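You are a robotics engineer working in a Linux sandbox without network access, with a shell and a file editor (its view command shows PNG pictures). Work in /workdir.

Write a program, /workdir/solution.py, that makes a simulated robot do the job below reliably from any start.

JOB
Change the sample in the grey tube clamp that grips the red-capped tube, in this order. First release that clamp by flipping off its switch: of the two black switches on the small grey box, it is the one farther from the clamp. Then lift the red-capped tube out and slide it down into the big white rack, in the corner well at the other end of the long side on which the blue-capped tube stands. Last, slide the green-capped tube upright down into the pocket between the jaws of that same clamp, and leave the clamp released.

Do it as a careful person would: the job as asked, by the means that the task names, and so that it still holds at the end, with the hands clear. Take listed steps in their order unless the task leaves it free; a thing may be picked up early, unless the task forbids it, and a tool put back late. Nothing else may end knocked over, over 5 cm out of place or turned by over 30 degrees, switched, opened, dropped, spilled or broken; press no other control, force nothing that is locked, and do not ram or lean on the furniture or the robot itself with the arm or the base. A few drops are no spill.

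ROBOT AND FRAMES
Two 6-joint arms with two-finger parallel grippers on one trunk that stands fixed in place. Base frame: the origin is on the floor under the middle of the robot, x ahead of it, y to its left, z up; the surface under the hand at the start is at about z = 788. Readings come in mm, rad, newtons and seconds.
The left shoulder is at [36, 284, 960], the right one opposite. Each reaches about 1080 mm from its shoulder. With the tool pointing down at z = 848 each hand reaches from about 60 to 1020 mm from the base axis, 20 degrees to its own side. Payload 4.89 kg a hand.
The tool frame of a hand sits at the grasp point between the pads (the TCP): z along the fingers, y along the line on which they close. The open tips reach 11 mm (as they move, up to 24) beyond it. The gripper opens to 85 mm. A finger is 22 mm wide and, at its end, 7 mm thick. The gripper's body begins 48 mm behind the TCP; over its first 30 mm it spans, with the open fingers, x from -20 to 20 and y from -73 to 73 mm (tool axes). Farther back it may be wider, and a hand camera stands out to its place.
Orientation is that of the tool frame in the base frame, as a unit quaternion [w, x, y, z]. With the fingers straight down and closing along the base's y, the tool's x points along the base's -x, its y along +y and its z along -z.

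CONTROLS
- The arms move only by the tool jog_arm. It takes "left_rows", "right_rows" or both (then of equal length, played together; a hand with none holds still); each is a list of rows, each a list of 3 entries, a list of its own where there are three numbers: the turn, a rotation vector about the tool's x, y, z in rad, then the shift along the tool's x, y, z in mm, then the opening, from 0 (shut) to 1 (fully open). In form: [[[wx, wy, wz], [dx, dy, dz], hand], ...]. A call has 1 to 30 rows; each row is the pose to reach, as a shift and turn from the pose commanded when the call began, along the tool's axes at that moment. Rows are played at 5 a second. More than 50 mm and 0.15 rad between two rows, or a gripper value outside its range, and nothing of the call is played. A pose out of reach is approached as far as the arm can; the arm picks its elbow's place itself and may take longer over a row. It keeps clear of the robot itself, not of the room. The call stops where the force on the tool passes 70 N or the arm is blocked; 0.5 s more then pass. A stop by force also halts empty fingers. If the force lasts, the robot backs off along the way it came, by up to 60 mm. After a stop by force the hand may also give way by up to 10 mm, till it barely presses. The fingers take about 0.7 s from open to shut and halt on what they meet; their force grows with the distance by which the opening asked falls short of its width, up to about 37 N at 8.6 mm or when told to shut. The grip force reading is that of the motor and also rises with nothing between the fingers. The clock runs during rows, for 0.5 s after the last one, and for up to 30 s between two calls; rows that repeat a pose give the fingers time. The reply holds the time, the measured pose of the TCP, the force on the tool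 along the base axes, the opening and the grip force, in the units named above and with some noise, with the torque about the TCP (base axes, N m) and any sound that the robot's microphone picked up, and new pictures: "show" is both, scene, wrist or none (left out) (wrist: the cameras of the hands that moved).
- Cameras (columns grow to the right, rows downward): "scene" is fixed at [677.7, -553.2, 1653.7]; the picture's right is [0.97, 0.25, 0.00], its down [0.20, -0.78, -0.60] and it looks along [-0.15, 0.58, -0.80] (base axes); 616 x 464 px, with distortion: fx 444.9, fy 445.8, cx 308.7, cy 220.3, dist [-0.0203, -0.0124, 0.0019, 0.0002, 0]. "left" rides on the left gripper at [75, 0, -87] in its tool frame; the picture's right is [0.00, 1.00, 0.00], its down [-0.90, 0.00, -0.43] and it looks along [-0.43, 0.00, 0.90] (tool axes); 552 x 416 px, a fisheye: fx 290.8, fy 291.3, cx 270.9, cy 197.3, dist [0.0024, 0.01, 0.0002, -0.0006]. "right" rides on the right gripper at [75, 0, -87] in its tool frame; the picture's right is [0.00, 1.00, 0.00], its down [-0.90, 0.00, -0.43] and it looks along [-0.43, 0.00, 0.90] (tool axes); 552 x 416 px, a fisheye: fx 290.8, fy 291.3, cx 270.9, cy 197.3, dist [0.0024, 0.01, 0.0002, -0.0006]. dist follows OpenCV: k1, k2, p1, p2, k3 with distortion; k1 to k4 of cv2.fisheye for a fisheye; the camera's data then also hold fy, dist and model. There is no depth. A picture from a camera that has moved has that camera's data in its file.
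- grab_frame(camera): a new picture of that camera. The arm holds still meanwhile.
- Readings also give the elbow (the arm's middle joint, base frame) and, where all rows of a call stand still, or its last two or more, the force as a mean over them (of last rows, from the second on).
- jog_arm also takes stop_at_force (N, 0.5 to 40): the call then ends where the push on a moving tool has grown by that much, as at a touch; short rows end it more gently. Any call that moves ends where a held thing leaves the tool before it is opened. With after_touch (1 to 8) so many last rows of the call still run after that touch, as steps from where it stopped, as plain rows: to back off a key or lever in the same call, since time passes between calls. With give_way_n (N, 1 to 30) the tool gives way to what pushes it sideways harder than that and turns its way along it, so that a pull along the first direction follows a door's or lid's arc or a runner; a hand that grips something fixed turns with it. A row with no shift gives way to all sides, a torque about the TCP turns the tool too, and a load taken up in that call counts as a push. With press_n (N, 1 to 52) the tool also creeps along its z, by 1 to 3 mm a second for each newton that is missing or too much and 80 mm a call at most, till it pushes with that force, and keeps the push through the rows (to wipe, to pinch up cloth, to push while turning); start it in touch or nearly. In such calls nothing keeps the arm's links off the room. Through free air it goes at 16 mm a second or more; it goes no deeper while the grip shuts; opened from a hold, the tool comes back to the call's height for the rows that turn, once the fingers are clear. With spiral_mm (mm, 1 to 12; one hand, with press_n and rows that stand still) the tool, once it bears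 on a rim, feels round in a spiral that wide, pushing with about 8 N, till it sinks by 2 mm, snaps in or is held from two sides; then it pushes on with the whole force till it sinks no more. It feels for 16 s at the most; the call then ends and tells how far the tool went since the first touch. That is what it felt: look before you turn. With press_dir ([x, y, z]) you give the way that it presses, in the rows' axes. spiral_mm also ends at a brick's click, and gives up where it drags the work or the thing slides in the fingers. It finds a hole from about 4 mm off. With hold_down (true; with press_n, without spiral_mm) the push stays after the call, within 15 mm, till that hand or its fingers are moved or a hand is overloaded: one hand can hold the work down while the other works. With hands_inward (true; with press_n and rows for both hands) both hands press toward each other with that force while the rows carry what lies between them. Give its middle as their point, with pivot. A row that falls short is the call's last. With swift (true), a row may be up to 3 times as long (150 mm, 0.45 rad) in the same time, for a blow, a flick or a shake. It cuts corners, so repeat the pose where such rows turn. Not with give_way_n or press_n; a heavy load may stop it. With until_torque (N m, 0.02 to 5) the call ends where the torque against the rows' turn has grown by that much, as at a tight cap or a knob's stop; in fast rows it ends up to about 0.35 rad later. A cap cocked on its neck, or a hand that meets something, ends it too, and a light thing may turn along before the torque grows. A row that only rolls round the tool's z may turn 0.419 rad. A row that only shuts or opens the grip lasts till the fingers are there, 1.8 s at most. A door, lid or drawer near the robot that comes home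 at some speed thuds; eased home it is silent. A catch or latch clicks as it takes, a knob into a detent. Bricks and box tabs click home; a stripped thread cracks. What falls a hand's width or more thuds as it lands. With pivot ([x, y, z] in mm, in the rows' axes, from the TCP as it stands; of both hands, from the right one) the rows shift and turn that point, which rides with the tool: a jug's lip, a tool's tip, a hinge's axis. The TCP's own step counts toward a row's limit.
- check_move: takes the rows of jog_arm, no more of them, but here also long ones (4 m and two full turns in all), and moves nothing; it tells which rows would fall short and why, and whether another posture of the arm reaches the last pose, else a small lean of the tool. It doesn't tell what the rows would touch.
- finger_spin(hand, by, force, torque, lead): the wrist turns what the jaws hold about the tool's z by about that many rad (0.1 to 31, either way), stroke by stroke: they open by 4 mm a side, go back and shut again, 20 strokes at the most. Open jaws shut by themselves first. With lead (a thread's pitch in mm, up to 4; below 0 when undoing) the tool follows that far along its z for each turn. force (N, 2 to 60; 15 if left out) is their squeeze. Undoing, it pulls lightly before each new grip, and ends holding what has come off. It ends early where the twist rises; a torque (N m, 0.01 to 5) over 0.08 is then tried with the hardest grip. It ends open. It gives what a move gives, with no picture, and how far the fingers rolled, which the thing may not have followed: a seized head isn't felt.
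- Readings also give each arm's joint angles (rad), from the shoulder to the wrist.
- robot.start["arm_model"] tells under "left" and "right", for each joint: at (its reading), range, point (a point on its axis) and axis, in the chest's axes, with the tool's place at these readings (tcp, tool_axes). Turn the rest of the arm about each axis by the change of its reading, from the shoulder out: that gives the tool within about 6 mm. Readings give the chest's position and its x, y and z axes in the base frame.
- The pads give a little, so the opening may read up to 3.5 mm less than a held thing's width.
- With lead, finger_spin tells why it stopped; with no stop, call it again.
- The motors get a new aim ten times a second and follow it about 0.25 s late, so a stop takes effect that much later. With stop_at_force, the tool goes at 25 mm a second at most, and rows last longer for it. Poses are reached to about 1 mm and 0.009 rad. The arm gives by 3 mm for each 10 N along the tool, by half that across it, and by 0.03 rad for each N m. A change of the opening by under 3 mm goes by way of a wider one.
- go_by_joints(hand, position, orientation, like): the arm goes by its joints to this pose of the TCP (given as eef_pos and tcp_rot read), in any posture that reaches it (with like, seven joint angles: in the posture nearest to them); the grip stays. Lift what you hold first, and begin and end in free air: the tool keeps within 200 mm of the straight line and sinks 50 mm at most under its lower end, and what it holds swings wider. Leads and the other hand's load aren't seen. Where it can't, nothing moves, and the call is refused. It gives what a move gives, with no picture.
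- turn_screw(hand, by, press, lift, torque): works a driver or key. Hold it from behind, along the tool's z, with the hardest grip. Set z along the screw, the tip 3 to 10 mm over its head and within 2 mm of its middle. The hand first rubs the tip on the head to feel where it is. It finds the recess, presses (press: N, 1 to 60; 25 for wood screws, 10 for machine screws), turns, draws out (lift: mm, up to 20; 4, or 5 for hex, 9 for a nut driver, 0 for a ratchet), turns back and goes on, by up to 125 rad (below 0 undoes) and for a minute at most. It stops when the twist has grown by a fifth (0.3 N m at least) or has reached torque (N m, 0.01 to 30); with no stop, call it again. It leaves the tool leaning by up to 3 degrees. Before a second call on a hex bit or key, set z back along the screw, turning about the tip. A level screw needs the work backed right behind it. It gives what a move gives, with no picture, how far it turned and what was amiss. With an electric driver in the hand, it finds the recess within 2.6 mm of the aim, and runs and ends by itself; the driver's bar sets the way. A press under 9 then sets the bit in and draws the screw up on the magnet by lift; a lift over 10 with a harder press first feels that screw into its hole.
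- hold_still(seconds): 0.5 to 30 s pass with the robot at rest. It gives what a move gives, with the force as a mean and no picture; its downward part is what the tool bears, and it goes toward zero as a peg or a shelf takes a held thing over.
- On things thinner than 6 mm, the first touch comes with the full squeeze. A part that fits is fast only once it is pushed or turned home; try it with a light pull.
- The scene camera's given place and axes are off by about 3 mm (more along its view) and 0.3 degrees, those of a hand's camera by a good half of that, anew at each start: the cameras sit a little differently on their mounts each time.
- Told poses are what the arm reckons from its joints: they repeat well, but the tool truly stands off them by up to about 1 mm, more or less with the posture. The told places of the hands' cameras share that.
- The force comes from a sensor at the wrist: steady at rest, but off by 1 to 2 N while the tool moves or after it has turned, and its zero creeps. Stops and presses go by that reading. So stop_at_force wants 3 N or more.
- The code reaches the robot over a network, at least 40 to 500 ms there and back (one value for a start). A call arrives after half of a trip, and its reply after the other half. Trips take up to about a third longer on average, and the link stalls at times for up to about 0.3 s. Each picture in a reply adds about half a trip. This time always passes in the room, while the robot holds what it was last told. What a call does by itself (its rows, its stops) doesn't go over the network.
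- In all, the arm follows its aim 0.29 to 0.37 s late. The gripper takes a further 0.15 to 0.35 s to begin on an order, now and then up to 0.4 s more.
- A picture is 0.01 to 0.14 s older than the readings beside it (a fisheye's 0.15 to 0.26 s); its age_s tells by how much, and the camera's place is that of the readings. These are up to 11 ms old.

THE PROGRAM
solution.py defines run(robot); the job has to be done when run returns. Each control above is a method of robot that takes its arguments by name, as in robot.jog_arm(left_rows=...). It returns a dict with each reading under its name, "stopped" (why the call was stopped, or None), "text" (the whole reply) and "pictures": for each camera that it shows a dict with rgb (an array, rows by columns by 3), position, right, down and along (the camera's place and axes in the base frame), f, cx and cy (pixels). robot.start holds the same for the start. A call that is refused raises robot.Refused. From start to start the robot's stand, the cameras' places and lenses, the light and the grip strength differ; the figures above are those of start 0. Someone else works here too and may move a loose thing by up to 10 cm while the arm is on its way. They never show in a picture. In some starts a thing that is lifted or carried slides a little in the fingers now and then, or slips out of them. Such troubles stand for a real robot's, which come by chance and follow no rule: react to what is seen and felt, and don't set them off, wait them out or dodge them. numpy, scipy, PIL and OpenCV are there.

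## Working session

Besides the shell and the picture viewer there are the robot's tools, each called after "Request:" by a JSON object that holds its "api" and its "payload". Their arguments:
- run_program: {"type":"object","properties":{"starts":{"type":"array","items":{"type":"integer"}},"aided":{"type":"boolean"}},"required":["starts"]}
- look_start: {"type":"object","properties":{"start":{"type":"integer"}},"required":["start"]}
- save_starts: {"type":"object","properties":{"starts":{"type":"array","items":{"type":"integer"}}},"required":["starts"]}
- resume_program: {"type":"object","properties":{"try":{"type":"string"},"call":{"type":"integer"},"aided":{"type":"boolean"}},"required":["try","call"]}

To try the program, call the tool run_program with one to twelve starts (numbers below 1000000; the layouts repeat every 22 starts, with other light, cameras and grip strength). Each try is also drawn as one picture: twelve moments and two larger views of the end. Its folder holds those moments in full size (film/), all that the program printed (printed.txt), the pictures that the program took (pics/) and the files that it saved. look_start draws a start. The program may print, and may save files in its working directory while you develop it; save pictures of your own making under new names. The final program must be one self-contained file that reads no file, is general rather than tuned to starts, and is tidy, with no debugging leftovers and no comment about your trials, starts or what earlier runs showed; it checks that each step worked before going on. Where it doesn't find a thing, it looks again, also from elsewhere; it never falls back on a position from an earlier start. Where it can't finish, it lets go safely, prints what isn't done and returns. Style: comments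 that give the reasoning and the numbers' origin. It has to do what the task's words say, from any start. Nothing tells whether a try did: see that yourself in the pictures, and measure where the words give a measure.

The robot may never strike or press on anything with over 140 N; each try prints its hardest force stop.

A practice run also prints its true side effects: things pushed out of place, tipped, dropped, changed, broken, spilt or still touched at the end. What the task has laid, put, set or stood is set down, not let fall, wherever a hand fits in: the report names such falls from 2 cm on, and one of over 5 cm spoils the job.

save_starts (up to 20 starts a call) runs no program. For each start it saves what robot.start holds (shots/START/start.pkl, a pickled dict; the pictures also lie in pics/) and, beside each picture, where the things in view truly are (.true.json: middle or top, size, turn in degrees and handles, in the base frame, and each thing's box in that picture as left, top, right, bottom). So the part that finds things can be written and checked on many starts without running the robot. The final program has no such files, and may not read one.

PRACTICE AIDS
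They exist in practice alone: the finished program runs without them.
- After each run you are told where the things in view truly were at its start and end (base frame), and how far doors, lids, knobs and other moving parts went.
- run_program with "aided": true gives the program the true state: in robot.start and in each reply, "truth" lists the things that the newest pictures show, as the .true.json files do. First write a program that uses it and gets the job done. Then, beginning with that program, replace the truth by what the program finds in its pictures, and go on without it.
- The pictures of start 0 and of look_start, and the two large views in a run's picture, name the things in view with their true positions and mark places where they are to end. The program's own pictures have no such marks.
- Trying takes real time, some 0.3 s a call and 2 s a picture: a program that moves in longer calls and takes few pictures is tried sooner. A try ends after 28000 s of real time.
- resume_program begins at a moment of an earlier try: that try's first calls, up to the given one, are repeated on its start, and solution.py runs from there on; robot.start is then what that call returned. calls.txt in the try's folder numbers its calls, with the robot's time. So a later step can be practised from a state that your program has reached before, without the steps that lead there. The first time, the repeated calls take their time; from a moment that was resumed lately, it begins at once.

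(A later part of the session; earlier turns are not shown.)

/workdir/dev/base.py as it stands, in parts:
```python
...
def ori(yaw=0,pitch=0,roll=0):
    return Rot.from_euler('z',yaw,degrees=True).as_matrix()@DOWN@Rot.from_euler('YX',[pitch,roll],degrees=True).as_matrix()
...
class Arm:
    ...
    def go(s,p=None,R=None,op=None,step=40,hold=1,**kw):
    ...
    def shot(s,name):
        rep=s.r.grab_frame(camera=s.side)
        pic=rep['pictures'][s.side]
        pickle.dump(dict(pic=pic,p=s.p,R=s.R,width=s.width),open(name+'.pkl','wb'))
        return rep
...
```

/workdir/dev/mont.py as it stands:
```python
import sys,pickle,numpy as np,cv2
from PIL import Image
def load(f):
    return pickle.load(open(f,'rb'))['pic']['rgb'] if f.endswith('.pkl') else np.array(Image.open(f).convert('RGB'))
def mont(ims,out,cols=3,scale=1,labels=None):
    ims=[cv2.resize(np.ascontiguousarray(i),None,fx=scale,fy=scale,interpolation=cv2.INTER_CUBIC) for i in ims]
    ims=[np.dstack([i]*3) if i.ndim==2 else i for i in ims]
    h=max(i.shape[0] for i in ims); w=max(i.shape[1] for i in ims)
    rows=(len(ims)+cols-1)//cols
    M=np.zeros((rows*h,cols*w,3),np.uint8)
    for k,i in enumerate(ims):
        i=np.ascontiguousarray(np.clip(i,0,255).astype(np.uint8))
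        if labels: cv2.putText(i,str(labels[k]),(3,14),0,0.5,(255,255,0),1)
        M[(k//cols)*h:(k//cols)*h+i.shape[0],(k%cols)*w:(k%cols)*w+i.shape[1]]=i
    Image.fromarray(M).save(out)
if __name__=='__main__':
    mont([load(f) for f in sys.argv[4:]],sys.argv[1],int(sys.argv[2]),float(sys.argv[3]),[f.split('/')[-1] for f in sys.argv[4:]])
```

View /workdir/dev/a.png

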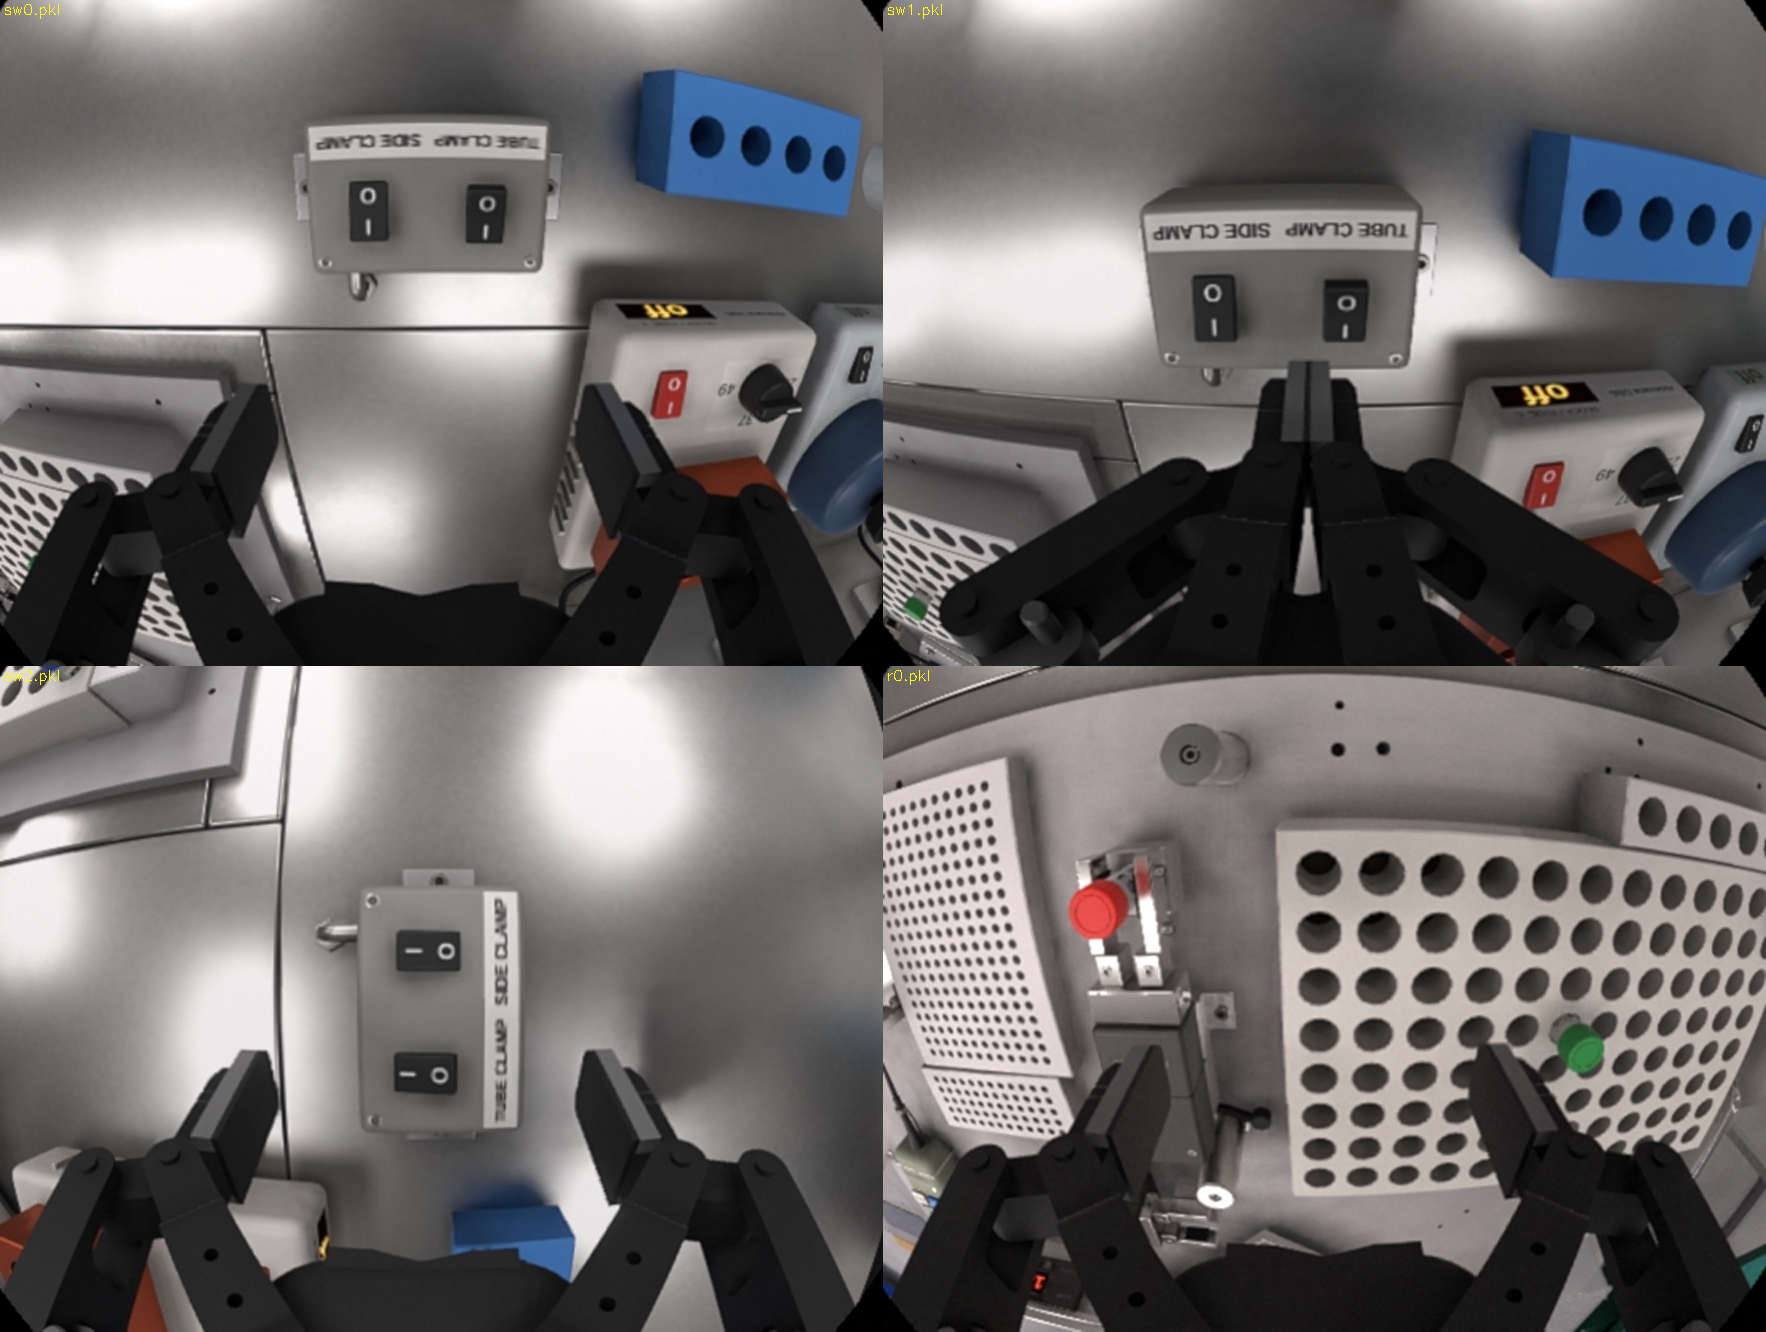

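View /workdir/dev/b.png

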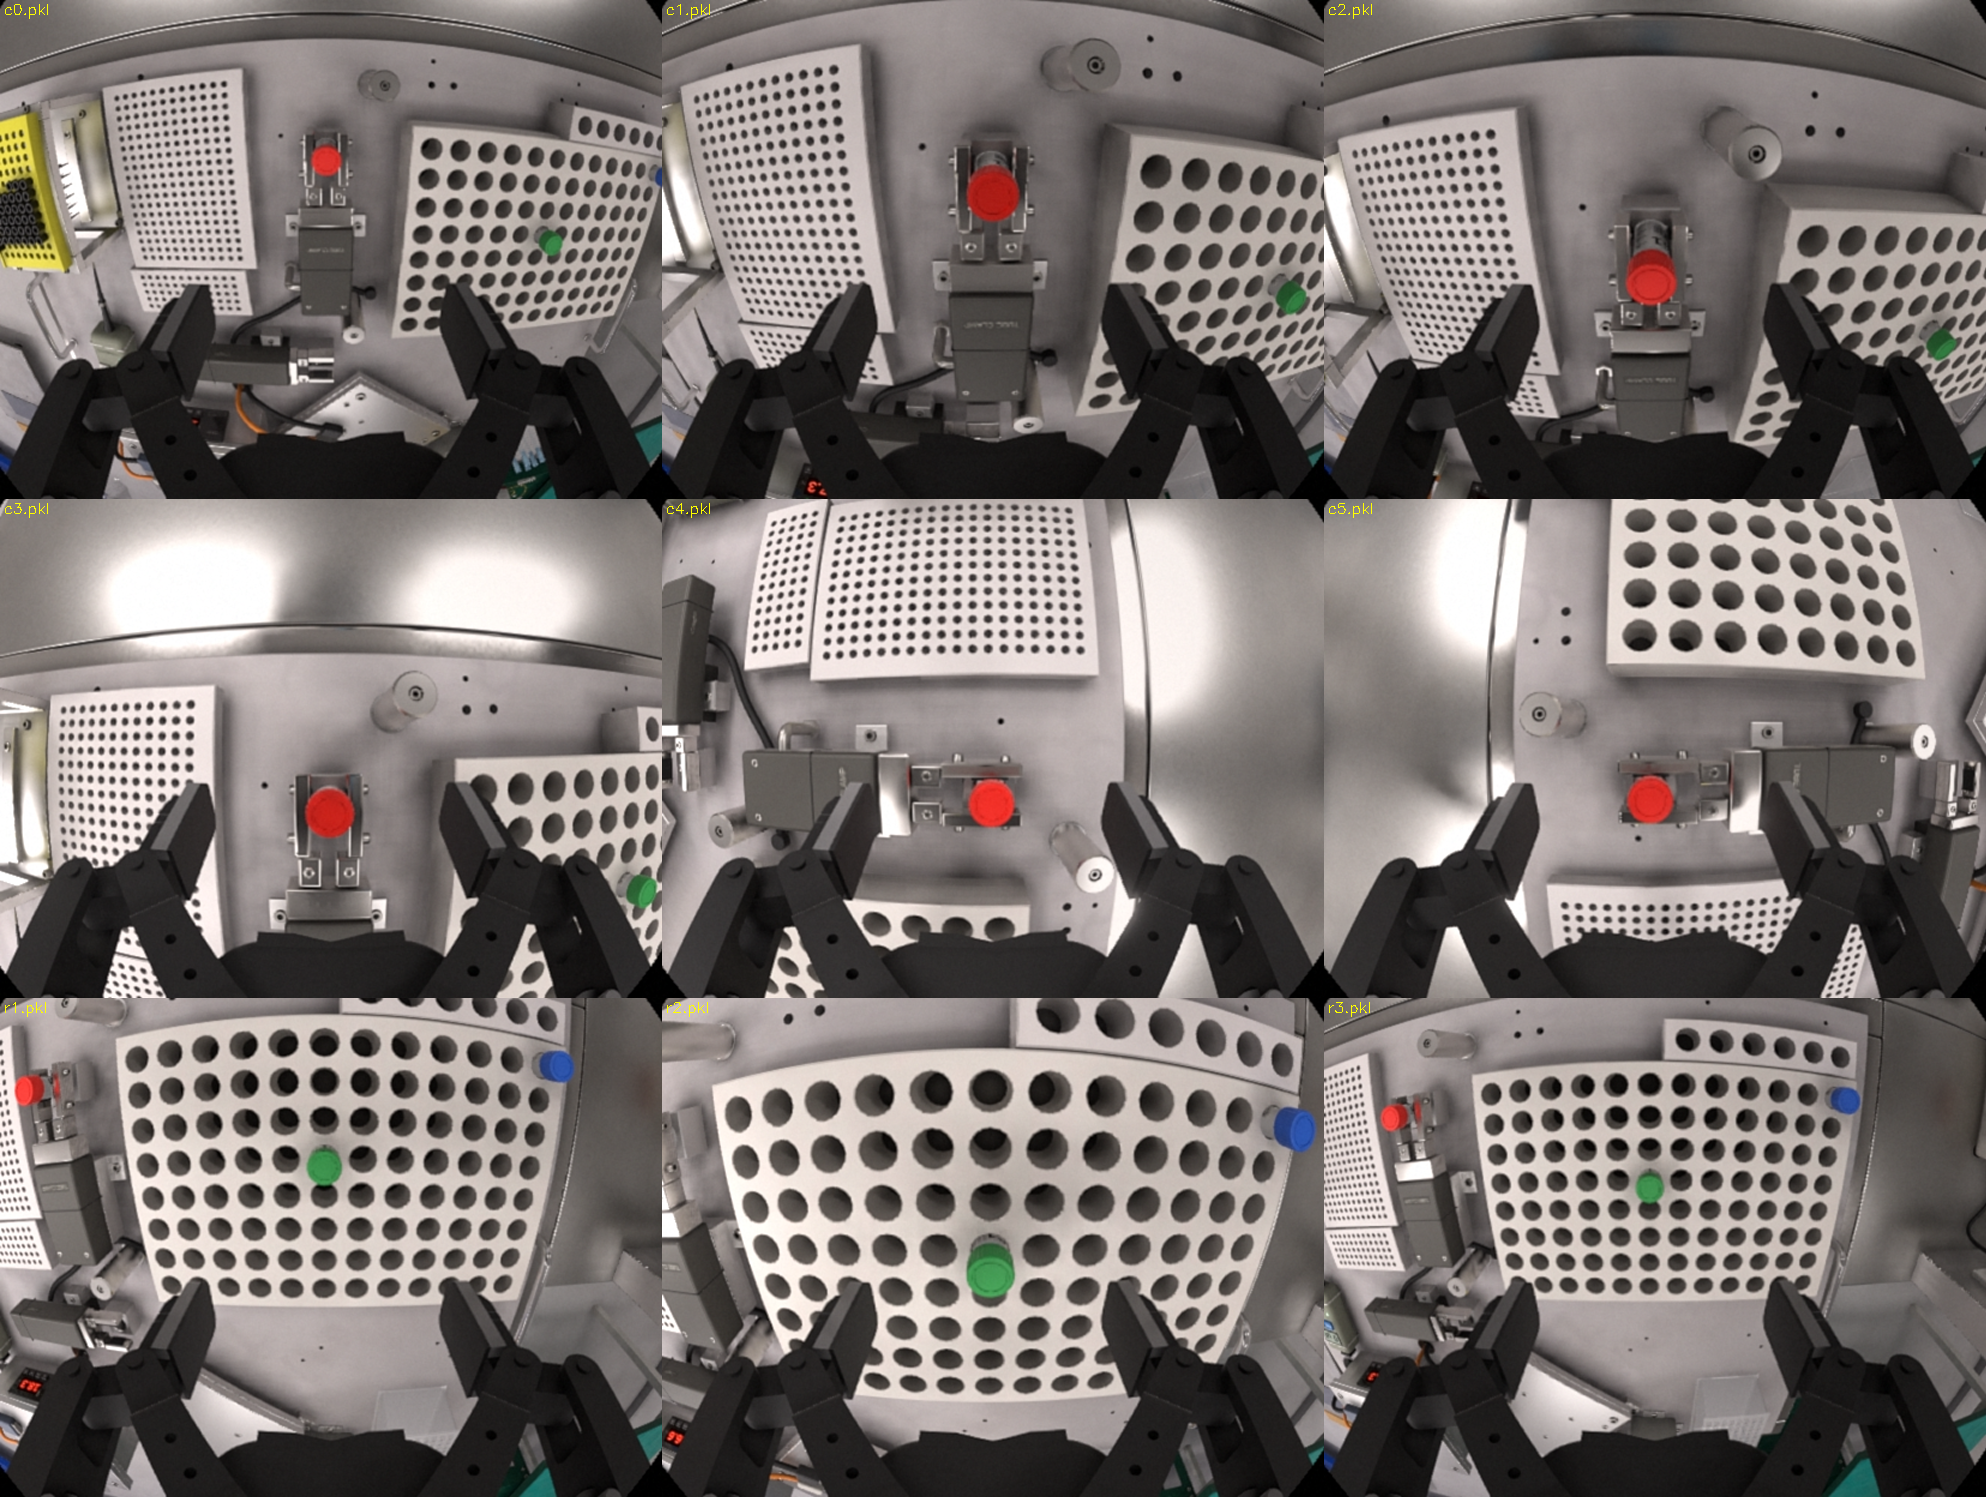

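```bash
cd /workdir; cat dev/base.py > solution.py; cat >> solution.py <<'E'
def tr(rep,names=('tube cap','sample tube','tube clamp switch','big tube rack','clamp jaw')):
    for t in rep.get('truth',[]) if isinstance(rep.get('truth'),list) else rep.get('truth',{}).get('things',[]):
        if t['name'] in names: print('    ',{k:v for k,v in t.items() if k not in('box',)})
def run(robot):
    L=Arm(robot,'left'); Rr=Arm(robot,'right')
    Rr.go([800,-312,900],ori()); Rr.shot('c0')
    L.go([544.5,211,880],ori(),op=0)
    L.go([544.5,211,860],ori(),op=0); L.shot('sw0')
    for k in range(14):
        rep=L.go([544.5,211,856-k],ori(),step=2,stop_at_force=10)
        print([l for l in rep['text'].split('\n') if not l.startswith(('left_','right_','chest','time'))])
        if rep['stopped'] or L.F[2]>12: break
    print(rep.keys())
    L.go([544.5,211,880],ori()); tr(L.shot('sw1'))
    L.go([575,200,870],ori()); L.shot('sw2')
    tr(Rr.shot('c1'))
    L.go([575,200,950],ori(),op=1)
    L.go([600,-130,950],ori(-50,-20)); L.shot('l0')
    Rr.go([738,-312,900],ori(),op=0.45); Rr.shot('c2')
    Rr.go([738,-312,873],ori(),op=0.45,step=10); Rr.shot('c3'); L.shot('l1')
    Rr.go(op=0); tr(Rr.shot('c4')); L.shot('l2'); print(Rr.rep['text'])
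    Rr.go([738,-312,930],ori(),step=8); tr(Rr.shot('c5')); L.shot('l3')
    Rr.go([732,-233,920],ori(),step=20); tr(Rr.shot('c6')); L.shot('l4')
    rep=Rr.go([732,-233,870],ori(),step=3,stop_at_force=5); tr(Rr.shot('c7')); L.shot('l5'); print(rep['text'])
    if Rr.p[2]>880:
        rep=Rr.go(press_n=8,spiral_mm=4); print(rep['text']);  tr(Rr.shot('c8'))
    if Rr.p[2]<880:
        Rr.go(op=0.45)
    Rr.go([732,-233,930],ori())
    Rr.go([800,-312,900],ori(),op=1); Rr.shot('e0')
    Rr.go([738,-312,890],ori(),op=1); Rr.shot('e1')
    Rr.go([760,-312,875],ori(0,25),op=1); Rr.shot('e2')
    Rr.go([760,-312,950],ori(0,0),op=1); L.shot('l6')
E
```

```text
(no output)
```

Request:
{"api": "run_program", "payload": {"starts": [0], "aided": true}}

```text
start 0: the program ran to its end; ended at 54 s after 49 calls; force stops 0; side effects: none; picture: runs/005_start0/film.png
truly, at the start (base frame, mm): tube clamp switch middle [561.0, 211.0, 824.0], turned to 24.0 degrees (shut 0.0, open 24.0); sample tube middle [737.0, -311.0, 837.0], turned -108.0 degrees; rack well A12 top [732.0, -233.0, 805.0], turned -90.0 degrees; sample tube middle [803.0, -115.0, 833.0], turned -90.0 degrees; tube clamp pocket top [738.0, -312.0, 804.0], turned -90.0 degrees; side clamp switch middle [559.0, 169.0, 824.0], turned to -0.0 degrees (shut 0.0, open 24.0); warmer switch middle [632.0, 295.0, 837.0], turned to -0.0 degrees (shut 0.0, open 24.0); warmer dial middle [633.0, 349.0, 845.0], turned to -0.0 degrees (shut 0.0, open 180.0); blue tube rack middle [525.0, 340.0, 804.0], turned -90.0 degrees; block warmer middle [687.0, 324.0, 830.0], turned -90.0 degrees; tube cap middle [732.0, 26.0, 857.0], turned -90.0 degrees; mixer switch middle [628.0, 435.0, 831.0],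 turned to -0.0 degrees (shut 0.0, open 24.0); mixer cup middle [703.0, 465.0, 884.0], slid to -0.0 (shut 0.0, open 4.0); small beaker middle [525.0, 460.0, 816.0], turned -90.0 degrees; mixer speed dial middle [629.0, 487.0, 839.0], turned to 90.0 degrees (shut 0.0, open 180.0); tube cap middle [737.0, -311.0, 861.0], turned -108.0 degrees
truly, at the end (base frame, mm): tube clamp switch middle [559.0, 211.0, 824.0], turned to -0.0 degrees (shut 0.0, open 24.0); sample tube middle [732.0, -232.0, 833.0], turned -108.0 degrees; rack well A12 top [732.0, -233.0, 805.0], turned -90.0 degrees; sample tube middle [803.0, -115.0, 833.0], turned -90.0 degrees; tube clamp pocket top [738.0, -312.0, 804.0], turned -90.0 degrees; clamp jaw middle [749.0, -327.0, 837.0], slid to -0.0 (shut 0.0, open 7.0); clamp jaw middle [749.0, -296.0, 837.0], slid to -0.0 (shut 0.0, open 7.0); tube cap middle [732.0, -232.0, 857.0], turned -108.0 degrees; large well block middle [761.0, -440.0, 808.0], turned -90.0 degrees; narrow tube rack middle [700.0, -31.0, 820.0], turned -90.0 degrees; side clamp lead middle [905.0, -351.0, 806.0]; side clamp jaw middle [945.0, -322.0, 831.0], slid to -0.0 (shut 0.0, open 7.0); tube cap middle [803.0, -115.0, 857.0], turned -90.0 degrees; tube cap middle [733.0, 26.0, 857.0], turned -90.0 degrees; fresh tip middle [757.0, -529.0, 878.0], turned -90.0 degrees; fresh tip middle [766.0, -529.0, 878.0], turned -90.0 degrees
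truly, parts that move: tube clamp switch turns from 0 (shut) to 24 (open) degrees: 24 at the start, -0 to 24 on the way, -0 at the end; side clamp switch turns from 0 (shut) to 24 (open) degrees: -0 at the start, -0 to -0 on the way, -0 at the end; warmer switch turns from 0 (shut) to 24 (open) degrees: -0 at the start, -0 to -0 on the way, -0 at the end; warmer dial turns from 0 (shut) to 180 (open) degrees: -0 at the start, -0 to -0 on the way, -0 at the end; mixer switch turns from 0 (shut) to 24 (open) degrees: -0 at the start, -0 to -0 on the way, -0 at the end; mixer cup slides from 0 (shut) to 4 (open) mm: -0 at the start, -0 to -0 on the way, -0 at the end; mixer speed dial turns from 0 (shut) to 180 (open) degrees: 90 at the start, 90 to 90 on the way, 90 at the end; clamp jaw slides from 0 (shut) to 7 (open) mm: 4.5 at the start, -0 to 4.7 on the way, -0 at the end
ntre': [749.0, -296.0, 837.0], 'moves': 'slides', 'axis': [0.0, -1.0, 0.0], 'now': -0.0, 'shut_open': [0.0, 7.0]}
     {'name': 'clamp jaw', 'centre': [749.0, -327.0, 837.0], 'moves': 'slides', 'axis': [0.0, 1.0, 0.0], 'now': -0.0, 'shut_open': [0.0, 7.0]}
     {'name': 'tube cap', 'centre': [803.0, -115.0, 857.0], 'size': [19.0, 19.0, 12.0], 'yaw': -90.0, 'tilt': 0, 'foot_top_z': [850.0, 863.0]}
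     {'name': 'big tube rack', 'centre': [815.0, -101.0, 820.0], 'size': [292.0, 196.0, 40.0], 'yaw': -90.0, 'tilt': 0, 'foot_top_z': [800.0, 840.0]}
     {'name': 'tube cap', 'centre': [733.0, 26.0, 857.0], 'size': [19.0, 19.0, 12.0], 'yaw': -90.0, 'tilt': 0, 'foot_top_z': [850.0, 863.0]}
     {'name': 'sample tube', 'centre': [733.0, 26.0, 833.0], 'size': [16.0, 16.0, 56.0], 'yaw': -90.0, 'tilt': 0, 'foot_top_z': [805.0, 861.0]}
time: 42.8
left_eef_pos: [599.4, -129.8, 951.4]
left_tcp_rot: [0.156, 0.416, 0.893, -0.074]
left_ft_force: [-2.4, 4.3, -2.4]
left_ft_torque: [-0.67, -0.4, -0.07]
left_width: 85.2
left_gripper_force: 0.1
left_joint angles: [0.59, 0.567, 0.0, 1.459, 2.36, 1.475, -0.265]
left_elbow: [246.0, 287.0, 1318.1]
right_eef_pos: [732.9, -233.2, 874.5]
right_tcp_rot: [-0.003, 0.0, 1.0, -0.001]
right_ft_force: [0.0, 0.6, 1.5]
right_ft_torque: [-0.08, -0.03, 0.01]
right_width: 18.9
right_gripper_force: 37.1
right_joint angles: [0.079, 0.613, 0.0, 1.468, 2.075, 1.573, 0.079]
right_elbow: [303.0, -394.0, 1307.9]
right joints allow a turn about the tool's z of: [2.967, -3.142]
chest position: [-0.0, 0.1, 959.9]
chest axes: [[1.0, 0.0, 0.0], [0.0, 1.0, 0.0], [0.0, 0.0, 1.0]]
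stopped in row 18 (right hand): the force on the tool changed by as much as was asked; the commanded pose now lies on the row's line, as far along as the tool got
right t 44.9 aim [ 732.9 -233.2  874.5] at [ 732.9 -233.2  874.5] rot err [0. 0. 0.] F [0.2 0.6 0.2] w 38.8 None
right t 46.2 aim [ 732. -233.  930.] at [ 731.6 -233.4  929.9] rot err [0.002 0.    0.   ] F [-0.1  0.2  0.3] w 38.8 None
right t 47.8 aim [ 800. -312.  900.] at [ 800.4 -311.8  899.7] rot err [-0.002 -0.004 -0.002] F [-0.6  0.2 -0.2] w 85.2 None
right t 49.4 aim [ 738. -312.  890.] at [ 737.9 -311.2  890. ] rot err [ 0.002  0.004 -0.002] F [ 0.2 -0.3  0.1] w 85.2 None
right t 51.4 aim [ 760. -312.  875.] at [ 760.2 -313.   874.8] rot err [-0.0043  0.0012  0.0011] F [-0.5  0.5 -0.8] w 85.2 None
right t 53.5 aim [ 760. -312.  950.] at [ 760.  -311.7  950.7] rot err [0.004 0.    0.002] F [-0.8  0.   0.2] w 85.2 None
```

```bash
cd /workdir; R=runs/005_start0; grep -v "^     {" $R/printed.txt | grep -v "^left_\|^right_\|^chest" | cut -c1-260 | head -50;  python3 dev/mont.py dev/a.png 3 1.2 $R/sw[02].pkl $R/c[0134567].pkl;  python3 dev/mont.py dev/b.png 3 1.2 $R/l[0-5].pkl $R/e?.pkl
```

```text
right t 3.3 aim [ 800. -312.  900.] at [ 799.9 -311.5  899.9] rot err [0.    0.002 0.   ] F [ 0.1 -0.1 -0.1] w 85.2 None
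left t 5.9 aim [544.5 211.  880. ] at [544.5 210.9 879.5] rot err [ 0.    -0.002  0.   ] F [ 0.7  0.2 -0.1] w 0.0 None
left t 7.1 aim [544.5 211.  860. ] at [544.9 210.8 860.8] rot err [0. 0. 0.] F [ 0.4 -0.3 -0.1] w 0.0 None
left t 8.9 aim [544.5 211.  856. ] at [544.6 211.9 855.2] rot err [0. 0. 0.] F [ 0.  -0.1  0.3] w 0.0 None
["left joints allow a turn about the tool's z of: [3.142, -2.793]"]
left t 10.1 aim [544.5 211.  855. ] at [543.9 210.5 855.8] rot err [0. 0. 0.] F [-0.4  0.3 -0.5] w 0.0 None
["left joints allow a turn about the tool's z of: [3.142, -2.793]"]
left t 11.2 aim [544.5 211.  854. ] at [544.7 210.9 853.7] rot err [0. 0. 0.] F [-0.3  0.   0.7] w 0.0 None
["left joints allow a turn about the tool's z of: [3.142, -2.793]"]
left t 12.4 aim [544.5 211.  853. ] at [544.5 210.9 853.4] rot err [0. 0. 0.] F [-0.9  0.   2.2] w 0.0 None
["left joints allow a turn about the tool's z of: [3.142, -2.793]"]
left t 13.6 aim [544.5 211.  852. ] at [544.7 210.8 851.2] rot err [0. 0. 0.] F [0.1 0.2 0. ] w 0.0 None
["left joints allow a turn about the tool's z of: [3.142, -2.793]", 'heard: click']
left t 14.7 aim [544.5 211.  851. ] at [544.7 210.8 851.4] rot err [0. 0. 0.] F [ 0.  -0.1 -0.1] w 0.0 None
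["left joints allow a turn about the tool's z of: [3.142, -2.793]"]
left t 15.9 aim [544.5 211.  850. ] at [544.3 211.8 850.6] rot err [ 0.    -0.002  0.   ] F [-0.8  0.   2.8] w 0.0 None
["left joints allow a turn about the tool's z of: [3.142, -2.793]"]
left t 17.0 aim [544.5 211.  849. ] at [544.3 211.6 850.6] rot err [-0.004 -0.002 -0.002] F [-2.   2.3  5.4] w 0.0 None
["left joints allow a turn about the tool's z of: [3.142, -2.793]"]
left t 18.4 aim [544.5 211.  848. ] at [544.2 211.5 850.5] rot err [-0.004 -0.004 -0.002] F [-4.5  3.5 12.4] w 0.0 None
["left joints allow a turn about the tool's z of: [3.142, -2.793]"]
dict_keys(['stopped', 'text', 'time', 'left_eef_pos', 'left_tcp_rot', 'left_ft_force', 'left_ft_torque', 'left_width', 'left_gripper_force', 'left_joint angles', 'left_elbow', 'right_eef_pos', 'right_tcp_rot', 'right_ft_force', 'right_ft_torque', 'right_width'
left t 19.6 aim [544.5 211.  880. ] at [545.2 209.8 875.4] rot err [0.008 0.01  0.006] F [-0.1  0.3 -0.5] w 0.0 None
left t 21.0 aim [575. 200. 870.] at [575.1 199.8 869.7] rot err [-0.002  0.002 -0.006] F [-0.4  0.   0.2] w 0.0 None
left t 23.1 aim [575. 200. 950.] at [574.5 200.1 949.6] rot err [ 0.    -0.004  0.002] F [ 0.3 -0.3 -0.8] w 85.2 None
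left t 26.0 aim [ 600. -130.  950.] at [ 599.5 -129.7  951.3] rot err [ 0.0021  0.0021 -0.0011] F [-2.5  4.7 -2.1] w 85.2 None
right t 28.2 aim [ 738. -312.  900.] at [ 738.4 -312.2  900.1] rot err [ 0.    -0.004  0.   ] F [-0.4 -0.4 -0.1] w 38.4 None
right t 30.0 aim [ 738. -312.  873.] at [ 737.9 -312.7  873.7] rot err [0.002 0.006 0.   ] F [-0.6 -0.3  0.8] w 38.4 None
right t 32.3 aim [ 737.9 -312.7  873.7] at [ 737.9 -312.7  873.7] rot err [0. 0. 0.] F [-0.5 -0.6  0.5] w 18.9 None
time: 32.3
right joints allow a turn about the tool's z of: [2.967, -2.967]
right t 35.4 aim [ 738. -312.  930.] at [ 737.7 -312.2  930. ] rot err [-0.002 -0.004  0.   ] F [ 0.2 -0.4  0. ] w 18.9 None
right t 38.0 aim [ 732. -233.  920.] at [ 731.4 -232.   919.5] rot err [-0.002 -0.004  0.   ] F [ 0.  -0.8 -0.2] w 18.9 None
right t 42.8 aim [ 732. -233.  870.] at [ 732.9 -233.2  874.5] rot err [0.002 0.006 0.   ] F [0.  0.6 1.5] w 18.9 stopped in row 18 (right hand): the force on the tool changed by as much as was asked; the commanded pose now lies on the row's line, as far along
time: 42.8
right joints allow a turn about the tool's z of: [2.967, -3.142]
stopped in row 18 (right hand): the force on the tool changed by as much as was asked; the commanded pose now lies on the row's line, as far along as the tool got
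right t 44.9 aim [ 732.9 -233.2  874.5] at [ 732.9 -233.2  874.5] rot err [0. 0. 0.] F [0.2 0.6 0.2] w 38.8 None
right t 46.2 aim [ 732. -233.  930.] at [ 731.6 -233.4  929.9] rot err [0.002 0.    0.   ] F [-0.1  0.2  0.3] w 38.8 None
right t 47.8 aim [ 800. -312.  900.] at [ 800.4 -311.8  899.7] rot err [-0.002 -0.004 -0.002] F [-0.6  0.2 -0.2] w 85.2 None
right t 49.4 aim [ 738. -312.  890.] at [ 737.9 -311.2  890. ] rot err [ 0.002  0.004 -0.002] F [ 0.2 -0.3  0.1] w 85.2 None
right t 51.4 aim [ 760. -312.  875.] at [ 760.2 -313.   874.8] rot err [-0.0043  0.0012  0.0011] F [-0.5  0.5 -0.8] w 85.2 None
right t 53.5 aim [ 760. -312.  950.] at [ 760.  -311.7  950.7] rot err [0.004 0.    0.002] F [-0.8  0.   0.2] w 85.2 None
```

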